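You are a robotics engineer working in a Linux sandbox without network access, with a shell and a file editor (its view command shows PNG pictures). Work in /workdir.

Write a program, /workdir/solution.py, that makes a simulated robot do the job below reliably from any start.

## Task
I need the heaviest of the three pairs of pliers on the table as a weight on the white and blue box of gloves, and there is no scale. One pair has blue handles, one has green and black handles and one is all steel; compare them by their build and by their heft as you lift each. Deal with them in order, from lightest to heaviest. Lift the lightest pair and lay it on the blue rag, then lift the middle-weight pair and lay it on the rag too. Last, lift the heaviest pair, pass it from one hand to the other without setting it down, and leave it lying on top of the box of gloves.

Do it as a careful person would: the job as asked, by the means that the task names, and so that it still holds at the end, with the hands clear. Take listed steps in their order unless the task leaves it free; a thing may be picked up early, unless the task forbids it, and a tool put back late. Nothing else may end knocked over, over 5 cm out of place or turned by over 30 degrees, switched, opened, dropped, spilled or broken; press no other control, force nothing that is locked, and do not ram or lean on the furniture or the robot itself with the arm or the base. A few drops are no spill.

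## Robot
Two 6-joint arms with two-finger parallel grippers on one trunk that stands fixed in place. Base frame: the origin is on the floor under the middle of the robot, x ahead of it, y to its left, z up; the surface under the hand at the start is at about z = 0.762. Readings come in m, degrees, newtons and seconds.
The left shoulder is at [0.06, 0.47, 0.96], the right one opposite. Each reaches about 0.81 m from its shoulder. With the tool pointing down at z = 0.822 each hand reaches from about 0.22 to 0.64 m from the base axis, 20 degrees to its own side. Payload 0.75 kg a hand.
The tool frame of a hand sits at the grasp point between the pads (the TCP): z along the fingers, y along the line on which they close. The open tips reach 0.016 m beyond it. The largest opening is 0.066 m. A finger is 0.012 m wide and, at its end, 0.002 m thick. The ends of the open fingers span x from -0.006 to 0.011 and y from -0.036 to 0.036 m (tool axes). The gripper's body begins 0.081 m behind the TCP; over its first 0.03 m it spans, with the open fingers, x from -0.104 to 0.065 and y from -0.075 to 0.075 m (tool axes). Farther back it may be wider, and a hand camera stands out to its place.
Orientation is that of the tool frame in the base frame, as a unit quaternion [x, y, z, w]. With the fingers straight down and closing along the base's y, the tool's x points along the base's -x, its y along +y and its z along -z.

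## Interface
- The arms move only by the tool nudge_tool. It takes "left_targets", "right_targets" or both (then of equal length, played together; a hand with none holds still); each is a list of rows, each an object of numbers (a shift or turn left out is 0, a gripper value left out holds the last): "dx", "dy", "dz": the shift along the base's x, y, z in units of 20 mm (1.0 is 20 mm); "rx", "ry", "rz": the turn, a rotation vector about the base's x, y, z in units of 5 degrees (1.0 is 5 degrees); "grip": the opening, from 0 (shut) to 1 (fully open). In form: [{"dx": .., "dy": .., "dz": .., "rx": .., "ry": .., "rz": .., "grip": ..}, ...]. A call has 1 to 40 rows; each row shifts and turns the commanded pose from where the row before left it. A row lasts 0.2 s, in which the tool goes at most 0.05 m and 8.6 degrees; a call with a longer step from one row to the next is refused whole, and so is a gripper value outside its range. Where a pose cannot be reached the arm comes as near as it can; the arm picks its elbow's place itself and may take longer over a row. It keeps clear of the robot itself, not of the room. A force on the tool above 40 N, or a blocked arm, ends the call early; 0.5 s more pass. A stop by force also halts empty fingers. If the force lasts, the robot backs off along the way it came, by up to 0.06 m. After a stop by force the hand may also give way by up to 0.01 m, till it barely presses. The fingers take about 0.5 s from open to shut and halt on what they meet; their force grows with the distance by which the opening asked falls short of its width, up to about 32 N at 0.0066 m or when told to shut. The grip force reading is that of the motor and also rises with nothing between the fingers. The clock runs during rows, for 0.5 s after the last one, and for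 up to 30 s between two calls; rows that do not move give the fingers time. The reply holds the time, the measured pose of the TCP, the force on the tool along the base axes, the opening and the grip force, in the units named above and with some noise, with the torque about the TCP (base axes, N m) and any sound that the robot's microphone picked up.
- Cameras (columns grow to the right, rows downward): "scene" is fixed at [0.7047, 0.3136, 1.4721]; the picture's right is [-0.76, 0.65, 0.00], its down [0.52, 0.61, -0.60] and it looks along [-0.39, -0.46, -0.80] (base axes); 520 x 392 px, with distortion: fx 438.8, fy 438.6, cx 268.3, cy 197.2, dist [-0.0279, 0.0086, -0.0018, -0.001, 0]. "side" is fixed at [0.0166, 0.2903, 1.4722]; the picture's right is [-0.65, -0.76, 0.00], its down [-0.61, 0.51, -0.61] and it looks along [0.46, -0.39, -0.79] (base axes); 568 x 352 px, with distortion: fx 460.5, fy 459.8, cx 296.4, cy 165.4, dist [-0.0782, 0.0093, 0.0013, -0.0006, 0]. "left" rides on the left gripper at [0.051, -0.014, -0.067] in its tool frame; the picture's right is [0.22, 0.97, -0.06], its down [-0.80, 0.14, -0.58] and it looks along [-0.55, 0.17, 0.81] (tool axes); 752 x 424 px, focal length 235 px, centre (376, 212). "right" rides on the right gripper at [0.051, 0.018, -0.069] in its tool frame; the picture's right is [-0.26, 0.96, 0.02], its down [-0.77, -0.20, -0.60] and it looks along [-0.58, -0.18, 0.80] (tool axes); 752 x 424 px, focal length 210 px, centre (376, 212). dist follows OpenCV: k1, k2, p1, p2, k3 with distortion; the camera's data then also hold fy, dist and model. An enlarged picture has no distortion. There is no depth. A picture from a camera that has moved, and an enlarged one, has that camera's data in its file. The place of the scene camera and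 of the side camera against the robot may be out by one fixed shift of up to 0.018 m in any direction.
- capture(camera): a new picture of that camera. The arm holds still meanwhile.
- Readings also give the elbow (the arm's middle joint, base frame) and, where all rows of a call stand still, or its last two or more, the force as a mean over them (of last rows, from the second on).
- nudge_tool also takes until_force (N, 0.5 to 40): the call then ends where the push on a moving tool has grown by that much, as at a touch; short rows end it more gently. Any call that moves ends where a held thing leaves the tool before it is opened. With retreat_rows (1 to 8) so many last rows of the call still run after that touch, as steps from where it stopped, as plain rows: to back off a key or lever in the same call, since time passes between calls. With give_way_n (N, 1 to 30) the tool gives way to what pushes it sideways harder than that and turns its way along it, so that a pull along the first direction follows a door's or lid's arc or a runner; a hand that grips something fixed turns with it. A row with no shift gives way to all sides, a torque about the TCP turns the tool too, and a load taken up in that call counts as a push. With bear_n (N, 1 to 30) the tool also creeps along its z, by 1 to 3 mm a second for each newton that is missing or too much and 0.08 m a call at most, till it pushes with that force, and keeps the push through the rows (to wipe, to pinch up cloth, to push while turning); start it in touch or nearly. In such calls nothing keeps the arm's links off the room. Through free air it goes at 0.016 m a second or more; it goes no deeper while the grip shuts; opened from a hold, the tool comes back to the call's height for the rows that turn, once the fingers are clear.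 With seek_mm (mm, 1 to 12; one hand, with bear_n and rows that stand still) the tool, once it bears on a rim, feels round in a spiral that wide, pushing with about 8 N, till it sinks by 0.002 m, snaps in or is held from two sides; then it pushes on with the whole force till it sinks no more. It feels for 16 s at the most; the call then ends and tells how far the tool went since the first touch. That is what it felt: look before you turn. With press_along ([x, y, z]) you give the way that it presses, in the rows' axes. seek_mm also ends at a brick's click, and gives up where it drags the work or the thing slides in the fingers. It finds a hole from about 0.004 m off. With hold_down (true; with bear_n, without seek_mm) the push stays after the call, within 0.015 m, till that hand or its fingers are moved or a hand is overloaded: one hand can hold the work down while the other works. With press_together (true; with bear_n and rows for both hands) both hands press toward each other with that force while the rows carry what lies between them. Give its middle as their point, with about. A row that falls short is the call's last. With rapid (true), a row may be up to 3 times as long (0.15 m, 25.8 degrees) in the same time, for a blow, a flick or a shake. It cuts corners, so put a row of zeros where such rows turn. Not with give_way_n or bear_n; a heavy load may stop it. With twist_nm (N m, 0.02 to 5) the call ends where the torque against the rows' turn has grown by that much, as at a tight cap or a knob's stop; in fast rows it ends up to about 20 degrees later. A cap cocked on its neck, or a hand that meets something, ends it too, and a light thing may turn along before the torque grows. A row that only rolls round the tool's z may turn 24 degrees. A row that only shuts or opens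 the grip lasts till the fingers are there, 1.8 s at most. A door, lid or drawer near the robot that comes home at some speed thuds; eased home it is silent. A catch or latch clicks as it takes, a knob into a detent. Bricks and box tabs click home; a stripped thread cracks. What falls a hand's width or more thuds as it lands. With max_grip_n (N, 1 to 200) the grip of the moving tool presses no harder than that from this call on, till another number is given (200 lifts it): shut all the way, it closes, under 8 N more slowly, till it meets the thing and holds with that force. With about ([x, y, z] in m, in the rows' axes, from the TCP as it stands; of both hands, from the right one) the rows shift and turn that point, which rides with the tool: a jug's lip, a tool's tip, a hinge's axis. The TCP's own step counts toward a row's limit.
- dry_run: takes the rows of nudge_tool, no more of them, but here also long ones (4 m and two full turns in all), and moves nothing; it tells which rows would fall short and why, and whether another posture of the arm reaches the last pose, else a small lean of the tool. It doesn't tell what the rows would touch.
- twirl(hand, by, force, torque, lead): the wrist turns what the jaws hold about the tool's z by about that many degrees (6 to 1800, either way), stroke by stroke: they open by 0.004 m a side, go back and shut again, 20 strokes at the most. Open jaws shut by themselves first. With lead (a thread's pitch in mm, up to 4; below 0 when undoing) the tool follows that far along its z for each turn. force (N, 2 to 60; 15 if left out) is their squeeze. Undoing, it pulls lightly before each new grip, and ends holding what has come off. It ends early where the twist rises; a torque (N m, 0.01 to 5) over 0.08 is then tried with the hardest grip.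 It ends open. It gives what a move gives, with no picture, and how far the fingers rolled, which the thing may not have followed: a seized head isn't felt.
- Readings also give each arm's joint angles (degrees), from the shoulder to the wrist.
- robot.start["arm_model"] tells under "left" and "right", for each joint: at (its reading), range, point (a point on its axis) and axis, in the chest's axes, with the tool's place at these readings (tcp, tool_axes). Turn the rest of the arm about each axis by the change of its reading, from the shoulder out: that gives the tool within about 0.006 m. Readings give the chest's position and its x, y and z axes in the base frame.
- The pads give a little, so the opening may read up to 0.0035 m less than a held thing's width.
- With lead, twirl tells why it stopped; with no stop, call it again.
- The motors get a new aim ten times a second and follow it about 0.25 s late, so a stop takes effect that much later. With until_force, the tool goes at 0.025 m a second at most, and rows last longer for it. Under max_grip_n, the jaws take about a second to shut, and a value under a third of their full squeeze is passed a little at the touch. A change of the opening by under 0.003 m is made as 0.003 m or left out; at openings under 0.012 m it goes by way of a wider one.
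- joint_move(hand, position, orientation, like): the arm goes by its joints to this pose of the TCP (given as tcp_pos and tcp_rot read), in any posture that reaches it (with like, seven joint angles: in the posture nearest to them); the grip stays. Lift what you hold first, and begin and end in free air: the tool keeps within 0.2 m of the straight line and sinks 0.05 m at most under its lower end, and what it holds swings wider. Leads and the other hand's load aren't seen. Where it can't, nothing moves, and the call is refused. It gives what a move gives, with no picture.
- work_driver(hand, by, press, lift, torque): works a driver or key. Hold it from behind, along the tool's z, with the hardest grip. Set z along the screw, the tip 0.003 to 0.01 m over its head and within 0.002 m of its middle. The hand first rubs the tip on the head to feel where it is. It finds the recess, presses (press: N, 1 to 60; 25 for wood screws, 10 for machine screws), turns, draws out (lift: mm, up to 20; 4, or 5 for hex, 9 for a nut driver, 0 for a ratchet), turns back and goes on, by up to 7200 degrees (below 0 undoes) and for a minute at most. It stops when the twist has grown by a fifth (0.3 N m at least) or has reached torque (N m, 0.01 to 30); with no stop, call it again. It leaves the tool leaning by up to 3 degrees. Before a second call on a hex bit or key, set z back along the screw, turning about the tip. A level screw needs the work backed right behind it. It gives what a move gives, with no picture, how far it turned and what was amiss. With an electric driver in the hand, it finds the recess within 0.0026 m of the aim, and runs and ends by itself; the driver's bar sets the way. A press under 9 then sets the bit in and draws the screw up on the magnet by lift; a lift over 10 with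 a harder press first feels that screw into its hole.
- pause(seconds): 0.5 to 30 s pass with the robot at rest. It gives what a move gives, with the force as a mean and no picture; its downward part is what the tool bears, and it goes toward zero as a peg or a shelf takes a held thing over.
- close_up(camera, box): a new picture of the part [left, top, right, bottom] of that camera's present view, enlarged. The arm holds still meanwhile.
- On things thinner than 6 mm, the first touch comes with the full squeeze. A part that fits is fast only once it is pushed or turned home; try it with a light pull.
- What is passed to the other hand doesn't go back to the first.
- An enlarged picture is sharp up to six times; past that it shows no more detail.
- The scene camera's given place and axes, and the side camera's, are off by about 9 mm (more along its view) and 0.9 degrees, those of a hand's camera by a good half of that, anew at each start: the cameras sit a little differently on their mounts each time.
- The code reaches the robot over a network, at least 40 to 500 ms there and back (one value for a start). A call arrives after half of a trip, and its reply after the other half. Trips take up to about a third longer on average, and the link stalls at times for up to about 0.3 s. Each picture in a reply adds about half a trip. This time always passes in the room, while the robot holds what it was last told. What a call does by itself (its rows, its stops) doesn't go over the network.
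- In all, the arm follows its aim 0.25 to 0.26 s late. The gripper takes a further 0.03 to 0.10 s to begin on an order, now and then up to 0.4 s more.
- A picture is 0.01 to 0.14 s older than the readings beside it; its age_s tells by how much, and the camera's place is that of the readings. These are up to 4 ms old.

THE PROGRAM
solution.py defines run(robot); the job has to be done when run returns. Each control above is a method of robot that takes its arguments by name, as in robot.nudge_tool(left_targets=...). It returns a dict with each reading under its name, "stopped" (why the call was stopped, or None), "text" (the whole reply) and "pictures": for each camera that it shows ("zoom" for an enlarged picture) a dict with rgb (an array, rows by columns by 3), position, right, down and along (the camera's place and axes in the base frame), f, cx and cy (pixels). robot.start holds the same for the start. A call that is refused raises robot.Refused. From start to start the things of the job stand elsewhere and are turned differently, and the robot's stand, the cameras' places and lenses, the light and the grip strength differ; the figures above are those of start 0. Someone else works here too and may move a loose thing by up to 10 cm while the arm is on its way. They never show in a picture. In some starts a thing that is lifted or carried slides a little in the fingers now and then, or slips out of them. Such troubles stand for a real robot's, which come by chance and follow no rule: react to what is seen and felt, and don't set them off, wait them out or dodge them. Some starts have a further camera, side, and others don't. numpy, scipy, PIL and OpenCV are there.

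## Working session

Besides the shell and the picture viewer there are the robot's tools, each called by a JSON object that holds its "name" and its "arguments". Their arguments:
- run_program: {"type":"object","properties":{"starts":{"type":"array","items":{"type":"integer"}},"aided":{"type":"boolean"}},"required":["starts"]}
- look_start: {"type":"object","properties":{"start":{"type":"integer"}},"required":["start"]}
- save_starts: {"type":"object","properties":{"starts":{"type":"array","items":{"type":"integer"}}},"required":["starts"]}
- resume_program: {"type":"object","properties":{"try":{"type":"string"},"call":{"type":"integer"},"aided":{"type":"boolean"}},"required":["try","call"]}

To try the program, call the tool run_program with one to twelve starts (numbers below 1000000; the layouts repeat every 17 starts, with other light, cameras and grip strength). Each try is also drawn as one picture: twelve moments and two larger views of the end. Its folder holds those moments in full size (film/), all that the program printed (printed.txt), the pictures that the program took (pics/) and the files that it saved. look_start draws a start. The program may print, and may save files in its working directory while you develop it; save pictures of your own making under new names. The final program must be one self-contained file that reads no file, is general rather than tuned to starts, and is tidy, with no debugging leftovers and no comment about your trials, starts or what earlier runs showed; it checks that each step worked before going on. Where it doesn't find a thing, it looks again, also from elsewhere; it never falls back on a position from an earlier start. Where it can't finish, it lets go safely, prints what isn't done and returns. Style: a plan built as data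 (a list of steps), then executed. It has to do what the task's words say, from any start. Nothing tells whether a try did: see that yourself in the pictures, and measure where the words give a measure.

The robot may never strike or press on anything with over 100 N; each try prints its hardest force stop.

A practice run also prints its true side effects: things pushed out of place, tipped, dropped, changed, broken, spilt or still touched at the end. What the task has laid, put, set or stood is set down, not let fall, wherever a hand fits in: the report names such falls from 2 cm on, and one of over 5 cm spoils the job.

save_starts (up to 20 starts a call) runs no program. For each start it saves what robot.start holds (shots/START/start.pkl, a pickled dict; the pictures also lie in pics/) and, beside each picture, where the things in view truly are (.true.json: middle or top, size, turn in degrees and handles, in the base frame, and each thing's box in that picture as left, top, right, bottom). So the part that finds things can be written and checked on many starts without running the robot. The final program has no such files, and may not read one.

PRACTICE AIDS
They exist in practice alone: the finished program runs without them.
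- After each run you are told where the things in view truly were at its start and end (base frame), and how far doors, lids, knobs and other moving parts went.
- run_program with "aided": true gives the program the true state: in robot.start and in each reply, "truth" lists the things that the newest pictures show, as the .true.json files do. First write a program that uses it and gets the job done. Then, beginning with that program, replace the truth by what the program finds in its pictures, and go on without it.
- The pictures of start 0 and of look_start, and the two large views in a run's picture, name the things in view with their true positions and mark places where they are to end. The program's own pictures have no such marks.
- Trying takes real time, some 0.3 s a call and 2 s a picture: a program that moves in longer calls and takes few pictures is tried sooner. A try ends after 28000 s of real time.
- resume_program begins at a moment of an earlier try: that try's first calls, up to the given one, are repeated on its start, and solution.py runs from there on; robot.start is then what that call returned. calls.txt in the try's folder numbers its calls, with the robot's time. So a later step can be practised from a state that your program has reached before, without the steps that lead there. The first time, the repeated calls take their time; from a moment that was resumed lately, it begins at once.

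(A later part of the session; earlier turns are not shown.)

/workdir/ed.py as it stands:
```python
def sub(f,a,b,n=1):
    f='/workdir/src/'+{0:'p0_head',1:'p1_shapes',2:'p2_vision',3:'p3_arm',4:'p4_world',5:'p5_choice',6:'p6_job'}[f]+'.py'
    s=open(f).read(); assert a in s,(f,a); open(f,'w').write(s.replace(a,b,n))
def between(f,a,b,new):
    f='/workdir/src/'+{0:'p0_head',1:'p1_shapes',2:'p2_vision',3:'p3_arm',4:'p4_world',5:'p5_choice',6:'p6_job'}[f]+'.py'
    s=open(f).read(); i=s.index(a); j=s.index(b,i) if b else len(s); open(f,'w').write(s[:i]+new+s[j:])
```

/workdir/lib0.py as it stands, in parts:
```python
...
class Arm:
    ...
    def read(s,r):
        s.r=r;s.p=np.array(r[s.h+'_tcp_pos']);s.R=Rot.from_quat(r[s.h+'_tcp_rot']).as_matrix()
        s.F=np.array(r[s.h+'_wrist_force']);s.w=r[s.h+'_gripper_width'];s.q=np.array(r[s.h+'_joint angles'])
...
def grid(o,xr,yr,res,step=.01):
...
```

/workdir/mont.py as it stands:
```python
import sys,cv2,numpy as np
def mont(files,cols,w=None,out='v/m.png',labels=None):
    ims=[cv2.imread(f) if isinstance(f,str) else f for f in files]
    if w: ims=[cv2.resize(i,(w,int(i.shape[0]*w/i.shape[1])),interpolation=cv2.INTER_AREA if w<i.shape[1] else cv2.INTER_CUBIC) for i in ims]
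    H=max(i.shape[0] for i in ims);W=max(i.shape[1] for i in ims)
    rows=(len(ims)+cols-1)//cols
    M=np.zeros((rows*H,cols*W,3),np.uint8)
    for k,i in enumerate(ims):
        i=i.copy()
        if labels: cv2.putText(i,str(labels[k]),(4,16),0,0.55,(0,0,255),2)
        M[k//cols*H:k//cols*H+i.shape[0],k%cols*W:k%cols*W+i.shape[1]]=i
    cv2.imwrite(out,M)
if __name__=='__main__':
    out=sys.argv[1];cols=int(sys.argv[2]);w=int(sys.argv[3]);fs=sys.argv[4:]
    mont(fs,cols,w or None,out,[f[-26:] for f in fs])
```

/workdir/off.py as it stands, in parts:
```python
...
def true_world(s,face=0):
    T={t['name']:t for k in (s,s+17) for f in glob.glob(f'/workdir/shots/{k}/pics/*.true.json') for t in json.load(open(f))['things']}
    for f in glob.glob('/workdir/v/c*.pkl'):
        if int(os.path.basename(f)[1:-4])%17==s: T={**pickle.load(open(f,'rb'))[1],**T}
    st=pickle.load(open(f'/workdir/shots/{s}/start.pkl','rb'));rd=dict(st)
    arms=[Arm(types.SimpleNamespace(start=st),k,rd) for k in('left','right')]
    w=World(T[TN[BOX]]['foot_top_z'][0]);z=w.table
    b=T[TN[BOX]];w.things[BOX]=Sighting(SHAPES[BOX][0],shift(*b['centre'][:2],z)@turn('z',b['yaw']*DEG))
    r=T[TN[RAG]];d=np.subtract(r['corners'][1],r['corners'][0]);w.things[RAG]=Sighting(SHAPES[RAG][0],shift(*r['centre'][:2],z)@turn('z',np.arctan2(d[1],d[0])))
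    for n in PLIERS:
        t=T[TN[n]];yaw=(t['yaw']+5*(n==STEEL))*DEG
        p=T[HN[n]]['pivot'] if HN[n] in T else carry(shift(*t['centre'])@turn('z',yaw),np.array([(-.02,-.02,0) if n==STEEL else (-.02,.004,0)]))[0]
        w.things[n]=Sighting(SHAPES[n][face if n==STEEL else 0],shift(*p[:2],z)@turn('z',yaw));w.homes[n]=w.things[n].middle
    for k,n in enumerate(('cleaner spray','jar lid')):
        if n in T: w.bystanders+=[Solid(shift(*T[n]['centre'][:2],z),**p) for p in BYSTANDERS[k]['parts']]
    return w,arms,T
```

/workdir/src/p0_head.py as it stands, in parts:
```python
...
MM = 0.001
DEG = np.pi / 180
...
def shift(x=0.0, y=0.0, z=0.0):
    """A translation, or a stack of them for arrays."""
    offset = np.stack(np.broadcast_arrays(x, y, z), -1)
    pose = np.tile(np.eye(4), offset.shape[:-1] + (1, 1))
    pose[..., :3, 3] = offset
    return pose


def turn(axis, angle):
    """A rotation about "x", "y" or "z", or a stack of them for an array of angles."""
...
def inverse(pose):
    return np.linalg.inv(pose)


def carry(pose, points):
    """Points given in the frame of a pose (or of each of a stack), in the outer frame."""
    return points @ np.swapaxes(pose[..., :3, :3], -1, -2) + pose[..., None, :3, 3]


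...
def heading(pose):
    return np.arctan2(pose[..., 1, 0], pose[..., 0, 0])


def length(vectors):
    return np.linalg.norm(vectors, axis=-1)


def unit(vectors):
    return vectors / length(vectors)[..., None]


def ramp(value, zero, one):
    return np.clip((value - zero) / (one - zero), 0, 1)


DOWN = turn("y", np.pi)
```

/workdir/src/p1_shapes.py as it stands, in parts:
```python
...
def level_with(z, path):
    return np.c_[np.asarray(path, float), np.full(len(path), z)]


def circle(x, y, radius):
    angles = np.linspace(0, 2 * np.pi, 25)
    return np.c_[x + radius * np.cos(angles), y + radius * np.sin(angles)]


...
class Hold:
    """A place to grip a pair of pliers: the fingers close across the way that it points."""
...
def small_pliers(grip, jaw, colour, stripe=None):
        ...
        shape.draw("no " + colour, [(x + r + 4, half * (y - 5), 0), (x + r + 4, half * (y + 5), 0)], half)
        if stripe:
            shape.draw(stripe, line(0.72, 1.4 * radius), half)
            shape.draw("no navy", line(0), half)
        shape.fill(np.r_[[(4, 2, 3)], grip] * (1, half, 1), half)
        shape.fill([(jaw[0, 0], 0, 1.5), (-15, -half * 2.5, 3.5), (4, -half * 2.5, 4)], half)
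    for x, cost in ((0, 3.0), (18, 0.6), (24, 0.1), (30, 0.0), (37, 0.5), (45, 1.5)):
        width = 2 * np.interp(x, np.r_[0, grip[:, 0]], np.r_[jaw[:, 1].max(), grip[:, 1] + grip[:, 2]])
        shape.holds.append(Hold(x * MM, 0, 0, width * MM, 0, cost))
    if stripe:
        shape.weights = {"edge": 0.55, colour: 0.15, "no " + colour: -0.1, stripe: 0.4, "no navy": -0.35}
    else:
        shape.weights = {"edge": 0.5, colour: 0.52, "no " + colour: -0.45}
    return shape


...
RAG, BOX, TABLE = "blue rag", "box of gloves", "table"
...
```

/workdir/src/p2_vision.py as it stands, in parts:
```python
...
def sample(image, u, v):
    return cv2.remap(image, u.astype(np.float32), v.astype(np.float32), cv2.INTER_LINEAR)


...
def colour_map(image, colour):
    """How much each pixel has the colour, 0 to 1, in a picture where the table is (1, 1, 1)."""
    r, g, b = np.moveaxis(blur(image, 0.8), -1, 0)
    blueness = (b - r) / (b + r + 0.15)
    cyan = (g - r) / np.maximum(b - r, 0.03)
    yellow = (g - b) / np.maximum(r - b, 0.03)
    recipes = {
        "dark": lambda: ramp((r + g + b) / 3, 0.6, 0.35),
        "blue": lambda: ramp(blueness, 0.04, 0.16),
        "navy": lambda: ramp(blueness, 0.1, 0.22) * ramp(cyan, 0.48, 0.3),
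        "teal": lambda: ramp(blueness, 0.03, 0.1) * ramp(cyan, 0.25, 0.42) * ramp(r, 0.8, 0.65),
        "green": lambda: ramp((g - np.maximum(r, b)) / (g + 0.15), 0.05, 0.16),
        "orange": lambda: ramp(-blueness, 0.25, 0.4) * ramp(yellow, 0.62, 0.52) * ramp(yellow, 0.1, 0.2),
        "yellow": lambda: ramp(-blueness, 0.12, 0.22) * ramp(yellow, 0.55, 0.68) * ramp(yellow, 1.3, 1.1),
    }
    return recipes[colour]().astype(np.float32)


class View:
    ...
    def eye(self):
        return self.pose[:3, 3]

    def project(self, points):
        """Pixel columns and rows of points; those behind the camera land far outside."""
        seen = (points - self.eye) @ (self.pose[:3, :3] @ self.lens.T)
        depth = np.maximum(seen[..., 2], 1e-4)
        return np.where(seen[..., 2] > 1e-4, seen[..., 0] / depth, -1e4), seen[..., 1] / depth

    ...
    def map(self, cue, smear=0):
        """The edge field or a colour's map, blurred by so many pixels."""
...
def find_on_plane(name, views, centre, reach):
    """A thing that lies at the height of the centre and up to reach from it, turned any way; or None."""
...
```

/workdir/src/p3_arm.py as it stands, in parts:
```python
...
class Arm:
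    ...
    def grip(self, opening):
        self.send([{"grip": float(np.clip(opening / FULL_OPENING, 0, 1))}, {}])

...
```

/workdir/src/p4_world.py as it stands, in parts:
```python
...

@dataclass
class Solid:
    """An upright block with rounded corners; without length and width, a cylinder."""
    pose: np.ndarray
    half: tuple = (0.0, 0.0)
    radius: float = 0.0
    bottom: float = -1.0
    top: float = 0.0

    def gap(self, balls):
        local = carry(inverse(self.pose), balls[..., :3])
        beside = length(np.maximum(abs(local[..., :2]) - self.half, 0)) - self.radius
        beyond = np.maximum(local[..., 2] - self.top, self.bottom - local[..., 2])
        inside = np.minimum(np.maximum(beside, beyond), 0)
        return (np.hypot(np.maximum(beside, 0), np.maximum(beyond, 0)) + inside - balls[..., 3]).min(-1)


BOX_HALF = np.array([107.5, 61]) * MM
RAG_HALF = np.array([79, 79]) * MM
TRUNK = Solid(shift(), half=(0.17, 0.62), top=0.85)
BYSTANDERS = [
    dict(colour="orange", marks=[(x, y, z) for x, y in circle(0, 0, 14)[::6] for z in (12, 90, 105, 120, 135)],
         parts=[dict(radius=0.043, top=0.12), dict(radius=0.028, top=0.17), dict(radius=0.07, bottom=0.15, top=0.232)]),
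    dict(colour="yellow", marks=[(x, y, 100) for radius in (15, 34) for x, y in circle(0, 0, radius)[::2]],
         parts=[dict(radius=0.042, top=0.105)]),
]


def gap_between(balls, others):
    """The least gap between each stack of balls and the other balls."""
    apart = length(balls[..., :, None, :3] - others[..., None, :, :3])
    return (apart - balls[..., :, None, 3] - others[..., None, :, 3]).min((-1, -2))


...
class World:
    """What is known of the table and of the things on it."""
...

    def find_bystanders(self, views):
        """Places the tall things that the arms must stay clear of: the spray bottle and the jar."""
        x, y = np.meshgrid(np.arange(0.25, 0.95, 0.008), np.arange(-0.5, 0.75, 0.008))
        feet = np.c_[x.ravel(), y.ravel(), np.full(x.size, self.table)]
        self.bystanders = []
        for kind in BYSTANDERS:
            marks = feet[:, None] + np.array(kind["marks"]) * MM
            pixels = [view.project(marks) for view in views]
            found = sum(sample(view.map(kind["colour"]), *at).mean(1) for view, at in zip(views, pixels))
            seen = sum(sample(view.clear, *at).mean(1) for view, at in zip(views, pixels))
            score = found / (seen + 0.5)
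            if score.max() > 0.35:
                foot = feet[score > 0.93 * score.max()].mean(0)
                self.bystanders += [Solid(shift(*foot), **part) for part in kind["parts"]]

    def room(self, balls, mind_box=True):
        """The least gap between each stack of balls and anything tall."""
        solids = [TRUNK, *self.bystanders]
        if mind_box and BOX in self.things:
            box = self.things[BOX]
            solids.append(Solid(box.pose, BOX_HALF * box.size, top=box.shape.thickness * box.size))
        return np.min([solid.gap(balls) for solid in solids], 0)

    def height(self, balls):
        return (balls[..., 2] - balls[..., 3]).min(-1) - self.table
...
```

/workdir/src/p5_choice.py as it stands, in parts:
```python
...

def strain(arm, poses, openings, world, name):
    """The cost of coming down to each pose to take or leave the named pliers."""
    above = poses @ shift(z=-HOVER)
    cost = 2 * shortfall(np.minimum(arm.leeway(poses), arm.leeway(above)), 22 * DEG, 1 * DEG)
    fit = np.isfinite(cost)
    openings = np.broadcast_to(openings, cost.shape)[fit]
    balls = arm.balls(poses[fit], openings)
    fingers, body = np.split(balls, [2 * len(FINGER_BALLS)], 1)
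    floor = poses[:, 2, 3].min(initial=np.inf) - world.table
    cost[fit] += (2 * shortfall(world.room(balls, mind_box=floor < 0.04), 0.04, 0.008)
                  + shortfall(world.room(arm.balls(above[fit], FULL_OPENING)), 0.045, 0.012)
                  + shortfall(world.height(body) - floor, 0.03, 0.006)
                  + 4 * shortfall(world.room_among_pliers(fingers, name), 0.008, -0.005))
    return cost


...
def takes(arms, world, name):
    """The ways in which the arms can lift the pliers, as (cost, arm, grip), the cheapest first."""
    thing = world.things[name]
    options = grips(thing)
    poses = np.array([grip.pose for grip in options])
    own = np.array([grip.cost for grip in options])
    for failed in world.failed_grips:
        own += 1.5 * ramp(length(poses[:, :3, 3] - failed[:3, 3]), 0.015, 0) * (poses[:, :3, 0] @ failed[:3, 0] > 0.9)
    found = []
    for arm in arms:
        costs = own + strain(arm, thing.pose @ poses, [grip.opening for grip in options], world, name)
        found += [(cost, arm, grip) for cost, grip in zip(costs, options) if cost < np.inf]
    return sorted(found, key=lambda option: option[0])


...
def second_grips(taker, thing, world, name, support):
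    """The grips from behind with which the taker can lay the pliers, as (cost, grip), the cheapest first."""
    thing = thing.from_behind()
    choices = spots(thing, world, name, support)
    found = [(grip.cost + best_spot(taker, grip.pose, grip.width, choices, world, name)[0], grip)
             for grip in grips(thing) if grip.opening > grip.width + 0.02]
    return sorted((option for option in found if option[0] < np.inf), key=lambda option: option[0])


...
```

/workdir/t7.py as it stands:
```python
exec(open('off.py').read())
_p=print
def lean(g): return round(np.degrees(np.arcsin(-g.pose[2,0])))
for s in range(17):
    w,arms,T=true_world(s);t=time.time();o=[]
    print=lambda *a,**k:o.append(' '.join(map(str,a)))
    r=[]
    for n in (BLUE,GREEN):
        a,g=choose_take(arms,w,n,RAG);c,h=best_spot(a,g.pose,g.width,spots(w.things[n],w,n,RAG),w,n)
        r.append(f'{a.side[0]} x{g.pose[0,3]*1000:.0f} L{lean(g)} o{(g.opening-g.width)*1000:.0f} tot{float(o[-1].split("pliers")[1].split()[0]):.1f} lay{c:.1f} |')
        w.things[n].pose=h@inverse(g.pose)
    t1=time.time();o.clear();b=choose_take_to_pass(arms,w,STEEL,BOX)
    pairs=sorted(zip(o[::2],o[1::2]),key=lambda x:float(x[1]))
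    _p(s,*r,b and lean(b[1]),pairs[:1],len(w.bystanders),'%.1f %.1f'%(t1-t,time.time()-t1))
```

View /workdir/v/m.png

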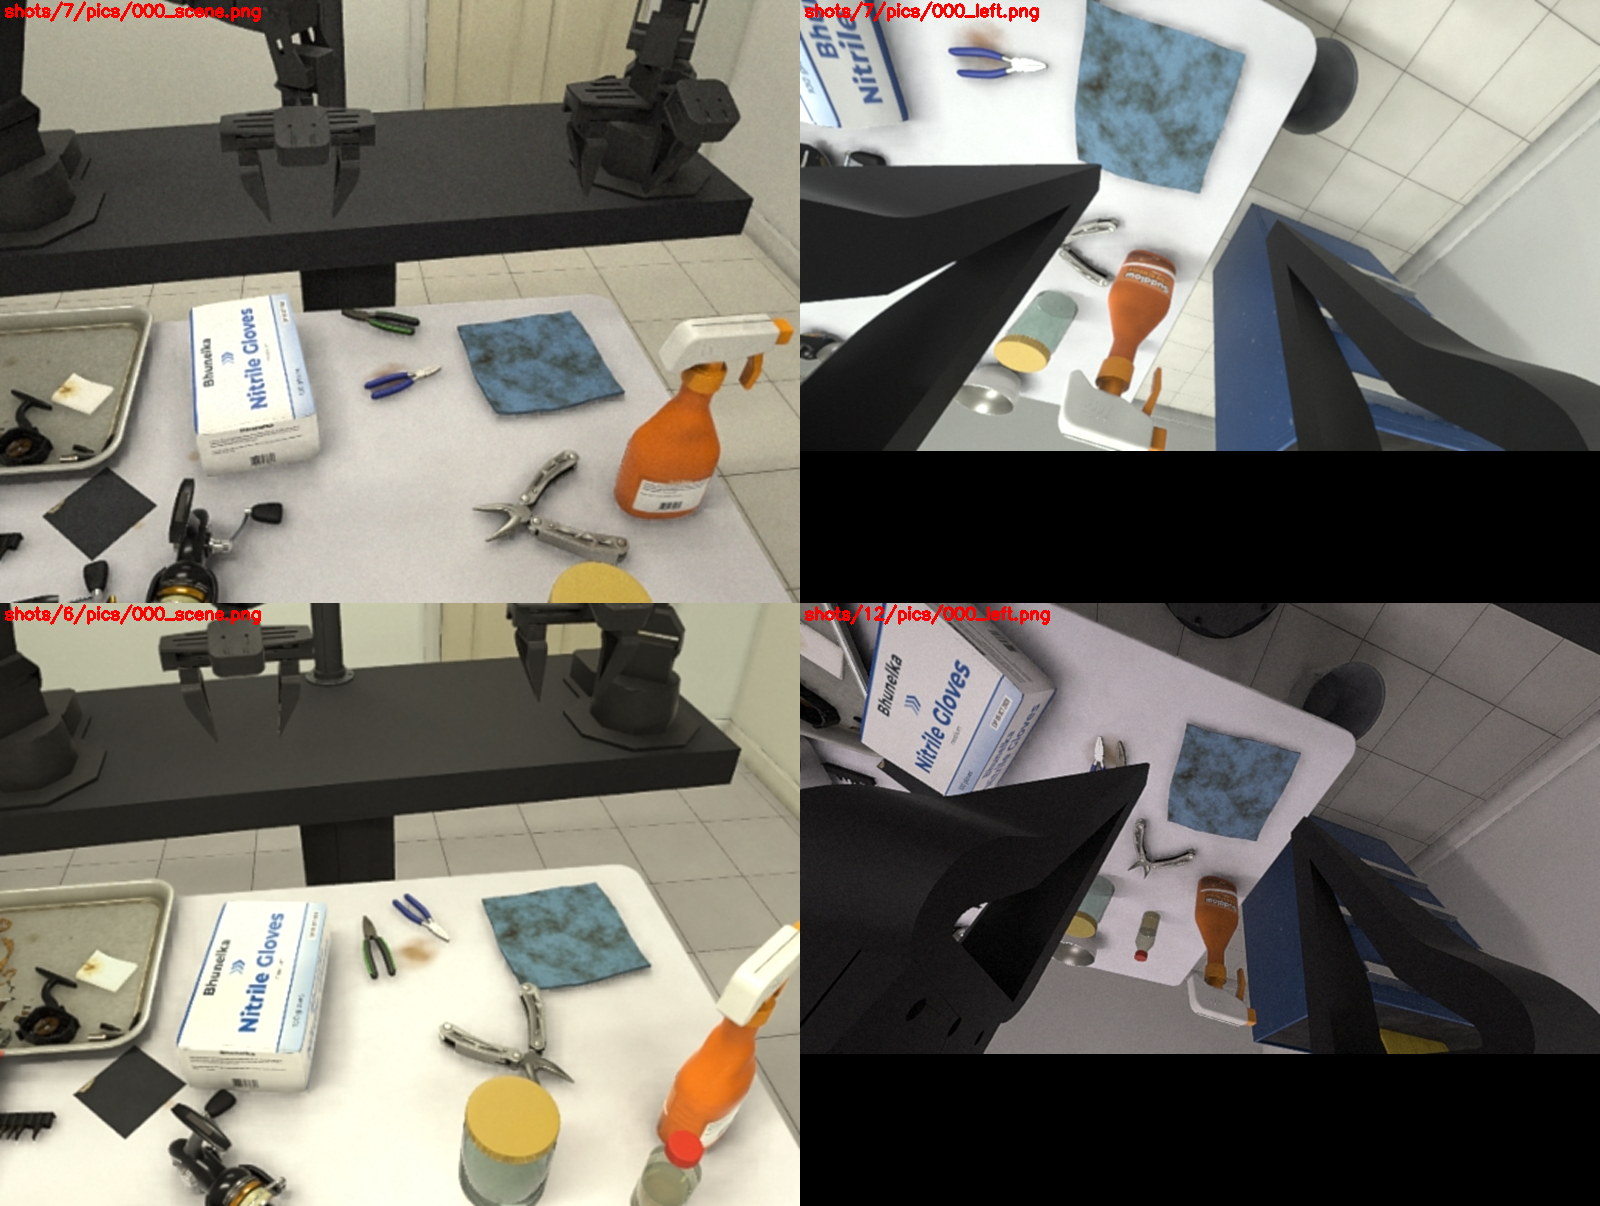

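```bash
cd /workdir && cat > t9.py <<'E'
exec(open('off.py').read())
from lib0 import grid
c=[]
for f in sorted(glob.glob('v/c*.pkl')):
    out,T,fixed=pickle.load(open(f,'rb'))
    if 'cleaner spray' not in T: continue
    t=T['cleaner spray'];F=shift(*t['centre'][:2],t['foot_top_z'][0])@turn('z',(t['yaw']+180)*DEG)
    for v in out['left'][0]+out['right'][0]+fixed:
        d=carry(inverse(F),v.eye[None])[0]-(0,0,.12)
        x,z=np.meshgrid(np.arange(-.08,.08,.0006),np.arange(.26,-.02,-.0006))
        u,w=v.project(carry(F,np.dstack([x,0*x,z])))
        if sample(v.clear,u,w).mean()>.9: c.append((abs(unit(d)[1]),f,grid(np.clip(sample(v.image,u,w)*220,0,255).astype('u1'),(-.08,.08),(-.02,.26),.0006,.02)))
c.sort(key=lambda x:-x[0]);seen=[];ims=[]
for a,f,im in c:
    if f not in seen: seen.append(f);ims.append(im);print(a,f)
mont(ims[:6],6)
E
python3 t9.py
```

```text
0.8828571299493929 v/c27.pkl
0.8267659901891045 v/c19.pkl
0.8228717033663142 v/c25.pkl
0.7978690215360873 v/c29.pkl
0.7671458278915243 v/c20.pkl
0.5690201886079443 v/c32.pkl
0.5358367917929301 v/c30.pkl
0.4877004623335584 v/c28.pkl
0.450650081120457 v/c22.pkl
0.30960240212859247 v/c17.pkl
```

View /workdir/v/m.png

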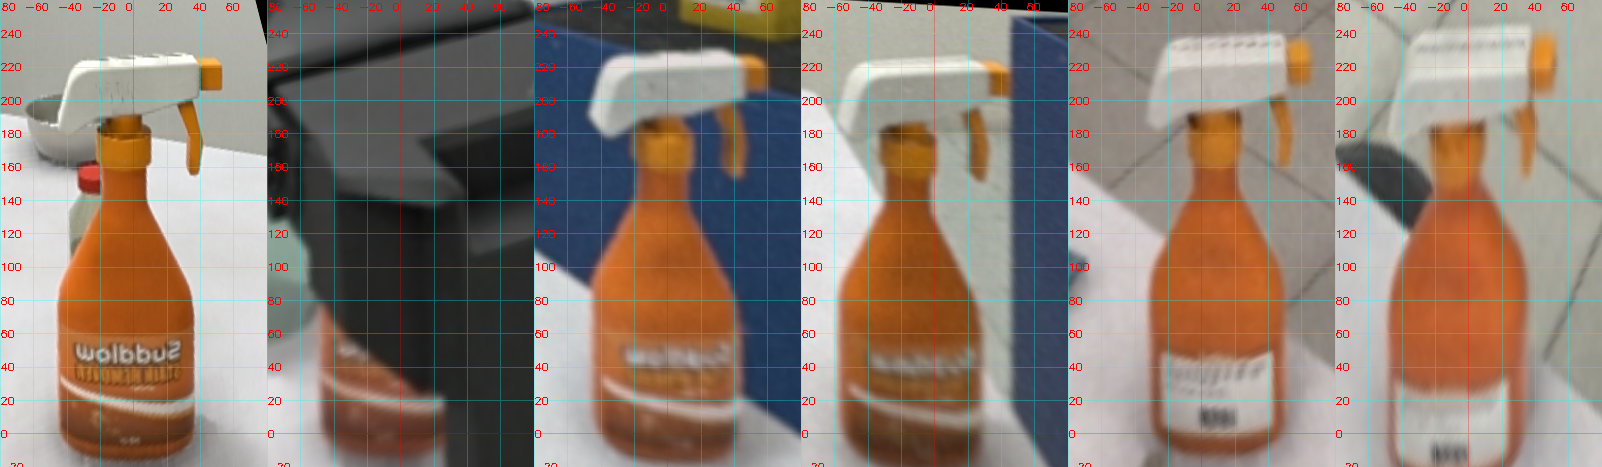

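```bash
cd /workdir && python3 - <<'E'
from ed import *
between(4,'BYSTANDERS = [','def gap_between','''

@dataclass
class Bystander:
    """A tall thing to stay clear of: points of its colour (mm) in its body and on what sticks out, and its bulk."""
    colour: str
    body: np.ndarray
    nose: np.ndarray
    solids: list


SPRAY_BOTTLE = Bystander(
    "orange",
    np.concatenate([level_with(z, circle(0, 0, radius)[:-1:3])
                    for z, radius in ((8, 22), (80, 24), (110, 19), (130, 13), (148, 11), (170, 13))]),
    np.array([(41, 0, 163), (42, 0, 172), (40, 0, 182), (38, 0, 192), (49, 0, 213), (55, 0, 213),
              (36, 0, 80), (-36, 0, 80), (36, 0, 8), (-36, 0, 8)]),
    [Solid(shift(), (0.015, 0), 0.027, top=0.1), Solid(shift(), radius=0.03, top=0.125),
     Solid(shift(), radius=0.02, top=0.19), Solid(shift(0.009), (0.03, 0), 0.024, bottom=0.155, top=0.228)])
JAR = Bystander(
    "yellow", np.concatenate([level_with(98, circle(0, 0, radius)[:-1:2]) for radius in (15, 30, 36)]),
    np.array([(0, 0, 98)]), [Solid(shift(), radius=0.042, top=0.105)])


''')
between(4,'    def find_bystanders','    def room(','''    def find_bystanders(self, views):
        """Places the spray bottle and the jar, as far as the views show them."""
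        def fit(colour, poses, marks):
            found, seen = 0, 0.6
            for view in views:
                pixels = view.project(carry(poses, marks * MM))
                nearness = 0.4 / length(poses[:, :3, 3] - view.eye)
                found = found + sample(view.map(colour), *pixels).mean(1) * nearness ** 2
                seen = seen + sample(view.clear, *pixels).mean(1) * nearness ** 2
            return found / seen

        x, y = np.meshgrid(np.arange(0.25, 0.95, 0.01), np.arange(-0.55, 0.8, 0.01))
        anywhere = shift(x.ravel(), y.ravel(), self.table)
        x, y, way = np.array(list(product(*2 * [np.arange(-15, 16, 3) * MM], np.arange(0, 360, 12) * DEG))).T
        self.bystanders = []
        for kind in (SPRAY_BOTTLE, JAR):
            rough = fit(kind.colour, anywhere, kind.body)
            if rough.max() > 0.3:
                poses = anywhere[rough.argmax()] @ shift(x, y) @ turn("z", way)
                pose = poses[np.argmax(2 * fit(kind.colour, poses, kind.body) + fit(kind.colour, poses, kind.nose))]
                self.bystanders += [replace(solid, pose=pose @ solid.pose) for solid in kind.solids]
                print('   bystander', kind.colour, round(rough.max(), 2), pose[:2, 3], round(heading(pose) / DEG))  # DEV

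''')
sub(1,'''        shape.holds.append(Hold(x * MM, 0, 0, width * MM, 0, cost))
''','''        shape.holds.append(Hold(x * MM, 0, 0, width * MM, 0, cost))
    shape.holds += [Hold(36 * MM, half * grip[:, 1].max() * MM, 0, 2 * radius * MM, half, 2.2) for half in (1, -1)]
''')
between(5,'@dataclass\nclass Grip','def strain','''@dataclass
class Grip:
    """A way to hold pliers, in their frame: the hand's pose as it closes, and once they sit square in it."""
    entry: np.ndarray
    pose: np.ndarray
    width: float
    opening: float
    half: int
    cost: float


def grips(thing, spares=(24, 10), cants=(0, -10, 10, -18, 18)):
    """Ways to take the pliers from above. A lean along the handle or a cant across it gives reach and room."""
    found = []
    for hold, flip, lean, cant in product(thing.shape.holds, (0, np.pi), LEANS, np.array(cants) * DEG):
        width = hold.width * thing.size
        if width * abs(np.sin(cant)) > 0.36 * thing.thickness:
            continue
        middle = (turn("z", hold.half * thing.hinge / 2)
                  @ shift(hold.x * thing.size, hold.y * thing.size, thing.thickness / 2) @ turn("z", hold.way + flip))
        depth = (thing.thickness / 2 - 5.5 * MM * abs(np.sin(lean))) / np.cos(lean)
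        hand = turn("y", -lean) @ DOWN @ shift(z=depth)
        for spare in spares:
            opening = width + spare * MM + (hold.half == 0) * hold.x * thing.hinge
            if hold.half == 0 or opening < 3 * abs(hold.y):
                cost = hold.cost + ((lean / DEG + 8) / 35) ** 2 + abs(cant) / (15 * DEG) + (24 - spare) / 18
                found.append(Grip(middle @ turn("x", cant) @ hand, middle @ hand, width, opening, hold.half, cost))
    return found


''')
sub(5,'poses = np.array([grip.pose for grip in options])','poses = np.array([grip.entry for grip in options])')
sub(5,'for grip in grips(thing) if grip.opening > grip.width + 0.02]','for grip in grips(thing, spares=(28,), cants=(0,))]')
E
sed -i 's/def lean(g): .*/def lean(g): return (round(np.degrees(np.arcsin(-g.pose[2,0]))),round(np.degrees(np.arcsin(g.entry[2,1]))),g.half)/' t7.py
python3 - <<'E'
s=open('/workdir/off.py').read()
s=s.replace("w.bystanders+=[Solid(shift(*T[n]['centre'][:2],z),**p) for p in BYSTANDERS[k]['parts']]","w.bystanders+=[replace(p,pose=shift(*T[n]['centre'][:2],z)@turn('z',(T[n]['yaw']+180)*DEG)@shift(-.008*(k==0))@p.pose) for p in (SPRAY_BOTTLE,JAR)[k].solids]")
open('/workdir/off.py','w').write(s)
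E
python3 t7.py
cat > t10.py <<'E'
exec(open('off.py').read())
_p=print
for f in sorted(glob.glob('v/c*.pkl')):
    out,T,fixed=pickle.load(open(f,'rb'));V=[];table=out['left'][1];ref=None
    print=lambda *a,**k:0
    for side in out:
        vs=out[side][0][:3];r=find_on_plane(RAG,vs,(*T['blue rag']['centre'][:2],out[side][1]),.1)
        if ref is None: ref=r.pose[:3,3]
        for v in vs: v.pose=shift(*(ref-r.pose[:3,3]))@v.pose
        V+=vs
    o=[];print=lambda *a,**k:o.append(a)
    w=World(table);t=time.time();w.find_bystanders(V)
    _p(f,[(a[1],a[2],np.round((a[3]-carry(shift(*T[n]['centre'])@turn('z',T[n]['yaw']*DEG),np.array([[.008*(a[1]=='orange'),0,0]]))[0,:2])*1000).tolist() if n in T else a[3],n in T and (a[4]-T[n]['yaw'])%360-180) for a in o for n in ['cleaner spray' if a[1]=='orange' else 'jar lid']],round(time.time()-t,1))
E
python3 t10.py
```

```text
0 l x29 L(-12, 0, 0) o24 tot0.1 lay0.0 | l x29 L(-37, 0, 0) o24 tot2.7 lay0.2 | (-22, 0, 1) [('   pass left 1 0.16 [0.03]', '1.42')] 4 0.7 4.8
1 l x31 L(-12, 0, 0) o24 tot0.3 lay0.0 | l x29 L(-12, 0, 0) o24 tot0.5 lay0.0 | (-30, 0, -1) [('   pass left -1 1.05 [0.03]', '2.05')] 0 0.7 4.9
2 l x31 L(-12, 0, 0) o24 tot0.0 lay0.0 | l x29 L(-22, 0, 0) o24 tot2.3 lay0.1 | (-22, 0, -1) [('   pass left -1 0.4 [0.03]', '1.87')] 5 0.7 5.1
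3 l x29 L(-22, 0, 0) o24 tot0.5 lay0.0 | l x29 L(-12, 0, 0) o24 tot0.1 lay0.0 | (-37, 0, 1) [('   pass left 1 0.94 [0.03]', '2.27')] 5 0.7 4.7
4 l x29 L(-12, 0, 0) o24 tot0.0 lay0.0 | l x29 L(-12, 0, 0) o24 tot1.2 lay0.0 | (-30, 0, -1) [('   pass left -1 0.57 [0.03]', '2.04')] 4 0.7 5.8
5 l x30 L(0, 0, 0) o24 tot0.5 lay0.0 | l x31 L(-12, 0, 0) o24 tot0.1 lay0.0 | (-12, 0, 1) [('   pass left 1 0.13 [0.03]', '1.49')] 5 0.7 5.8
6 l x30 L(0, 0, 0) o24 tot0.1 lay0.0 | l x37 L(-12, 18, 1) o10 tot4.4 lay0.0 | (-22, 0, -1) [('   pass left -1 0.28 [0.03]', '1.57')] 1 0.7 3.1
7 l x31 L(-12, 0, 0) o24 tot0.0 lay0.0 | l x29 L(-12, 0, 0) o24 tot0.1 lay0.0 | (12, 18, 1) [('   pass left 1 3.79 [0.03]', '5.38')] 5 0.7 5.5
8 l x31 L(-12, 0, 0) o24 tot0.0 lay0.0 | l x29 L(-12, 0, 0) o24 tot0.1 lay0.0 | (-37, 0, 1) [('   pass left 1 1.54 [0.03]', '2.57')] 5 0.8 5.7
9 l x29 L(-12, 0, 0) o24 tot0.0 lay0.0 | l x31 L(-12, 0, 0) o24 tot0.1 lay0.0 | (-30, 0, 1) [('   pass left 1 0.44 [0.07]', '1.93')] 5 0.7 4.3
10 r x31 L(-12, 0, 0) o24 tot0.0 lay0.0 | r x31 L(-22, 0, 0) o24 tot0.3 lay0.0 | None [('   pass right 1 0.37 []', 'inf')] 5 0.7 0.4
11 l x29 L(-12, 0, 0) o24 tot0.2 lay0.0 | l x29 L(-12, 0, 0) o24 tot0.2 lay0.0 | (-30, 0, 1) [('   pass left 1 0.57 [0.03]', '2.0')] 5 0.6 5.8
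12 l x37 L(-22, 18, -1) o10 tot5.0 lay0.0 | l x31 L(-22, 0, 0) o24 tot1.5 lay0.0 | (-22, 18, 1) [('   pass left 1 2.47 [0.03]', '3.7')] 5 0.7 5.9
13 l x29 L(-12, 0, 0) o24 tot0.0 lay0.0 | l x31 L(-12, 0, 0) o24 tot0.0 lay0.0 | (-22, 0, -1) [('   pass left -1 0.33 [0.51]', '3.08')] 5 0.7 2.3
14 l x31 L(-22, 0, 0) o24 tot0.2 lay0.0 | l x30 L(0, 0, 0) o24 tot0.3 lay0.0 | (-12, -10, -1) [('   pass left -1 0.96 [0.03]', '2.33')] 4 0.7 6.8
15 l x31 L(-12, 0, 0) o24 tot0.1 lay0.0 | l x31 L(-22, 0, 0) o24 tot0.2 lay0.0 | (12, 0, -1) [('   pass left -1 0.44 [0.03]', '1.72')] 5 0.6 6.6
16 l x31 L(-12, 0, 0) o24 tot0.0 lay0.0 | l x31 L(-12, 0, 0) o24 tot0.8 lay0.0 | (0, 0, 1) [('   pass left 1 0.1 [0.07]', '1.62')] 5 0.6 4.7
v/c17.pkl [('orange', np.float64(0.58), [-7.0, 9.0], 102.0), ('yellow', np.float64(0.57), array([0.77, 0.03]), False)] 0.2
v/c18.pkl [('orange', np.float64(0.59), array([0.69, 0.18]), False), ('yellow', np.float64(0.41), array([0.75, 0.04]), False)] 0.2
v/c19.pkl [('orange', np.float64(0.56), [-13.0, 2.0], 116.0), ('yellow', np.float64(0.69), [-19.0, 8.0], 51.0)] 0.2
v/c20.pkl [('orange', np.float64(0.62), [-10.0, 2.0], 155.0), ('yellow', np.float64(0.63), [-36.0, 5.0], 168.0)] 0.2
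v/c22.pkl [('orange', np.float64(0.33), [-2.0, 13.0], 158.0), ('yellow', np.float64(0.68), [-18.0, 6.0], -86.0)] 0.2
v/c23.pkl [('orange', np.float64(0.6), array([0.72, 0.26]), False), ('yellow', np.float64(0.68), [-23.0, 6.0], 163.0)] 0.2
v/c25.pkl [('orange', np.float64(0.61), [-5.0, 7.0], 11.0), ('yellow', np.float64(0.64), [-17.0, 12.0], -15.0)] 0.2
v/c27.pkl [('orange', np.float64(0.57), [5.0, -7.0], 133.0), ('yellow', np.float64(0.59), [-4.0, 1.0], 160.0)] 0.2
v/c28.pkl [('orange', np.float64(0.56), [3.0, 2.0], 2.0), ('yellow', np.float64(0.53), [-29.0, 2.0], -78.0)] 0.2
v/c29.pkl [('orange', np.float64(0.64), [-0.0, -3.0], 118.0), ('yellow', np.float64(0.55), [-2.0, 0.0], 73.0)] 0.2
v/c30.pkl [('orange', np.float64(0.52), [-6.0, 2.0], 166.0), ('yellow', np.float64(0.68), [-23.0, 4.0], 10.0)] 0.2
v/c32.pkl [('orange', np.float64(0.53), [-9.0, -2.0], 165.0), ('yellow', np.float64(0.76), [-11.0, -2.0], -119.0)] 0.2
```

```bash
cd /workdir && python3 - <<'E'
from ed import *
sub(2,'ramp(yellow, 0.62, 0.52) * ramp(yellow, 0.1, 0.2)','ramp(yellow, 0.74, 0.66) * ramp(yellow, 0.1, 0.2)')
sub(4,'''"yellow", np.concatenate([level_with(98, circle(0, 0, radius)[:-1:2]) for radius in (15, 30, 36)]),''','''"yellow",
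    np.concatenate([level_with(z, circle(0, 0, radius)[:-1:2]) for z, radius in ((100, 20), (100, 38), (89, 38))]),''')
sub(4,'''            found, seen = 0, 0.6
            for view in views:
                pixels = view.project(carry(poses, marks * MM))
                nearness = 0.4 / length(poses[:, :3, 3] - view.eye)
                found = found + sample(view.map(colour), *pixels).mean(1) * nearness ** 2
                seen = seen + sample(view.clear, *pixels).mean(1) * nearness ** 2
            return found / seen
''','''            pixels = [view.project(carry(poses, marks * MM)) for view in views]
            found = sum(sample(view.map(colour), *at).mean(1) for view, at in zip(views, pixels))
            return found / (0.5 + sum(sample(view.clear, *at).mean(1) for view, at in zip(views, pixels)))
''')
E
python3 t10.py
```

```text
v/c17.pkl [('orange', np.float32(0.65), [-7.0, 9.0], 102.0), ('yellow', np.float32(0.59), array([0.79, 0.02]), False)] 0.2
v/c18.pkl [('orange', np.float32(0.74), array([0.69, 0.18]), False), ('yellow', np.float32(0.44), array([0.76, 0.05]), False)] 0.3
v/c19.pkl [('orange', np.float32(0.62), [-4.0, 8.0], 128.0), ('yellow', np.float32(0.63), [-16.0, 15.0], -81.0)] 0.2
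v/c20.pkl [('orange', np.float32(0.66), [-10.0, 2.0], 155.0), ('yellow', np.float32(0.71), [152.0, 730.0], -120.0)] 0.2
v/c22.pkl [('orange', np.float32(0.47), [-2.0, 13.0], 158.0), ('yellow', np.float32(0.59), [-3.0, 10.0], -26.0)] 0.2
v/c23.pkl [('orange', np.float32(0.7), array([0.72, 0.26]), False), ('yellow', np.float32(0.61), [-23.0, -1.0], 7.0)] 0.2
v/c25.pkl [('orange', np.float32(0.69), [-4.0, 8.0], 11.0), ('yellow', np.float32(0.57), [-14.0, 5.0], -51.0)] 0.2
v/c27.pkl [('orange', np.float32(0.72), [12.0, -4.0], 1.0), ('yellow', np.float32(0.59), [0.0, -8.0], -20.0)] 0.2
v/c28.pkl [('orange', np.float32(0.66), [3.0, 2.0], 2.0), ('yellow', np.float32(0.55), [-14.0, 12.0], -78.0)] 0.2
v/c29.pkl [('orange', np.float32(0.72), [6.0, -0.0], 118.0), ('yellow', np.float32(0.78), [209.0, 829.0], 13.0)] 0.2
v/c30.pkl [('orange', np.float32(0.6), [-6.0, 2.0], -2.0), ('yellow', np.float32(0.62), [-13.0, 11.0], -26.0)] 0.2
v/c32.pkl [('orange', np.float32(0.58), [-6.0, -2.0], 165.0), ('yellow', np.float32(0.65), [-7.0, -12.0], -131.0)] 0.2
```

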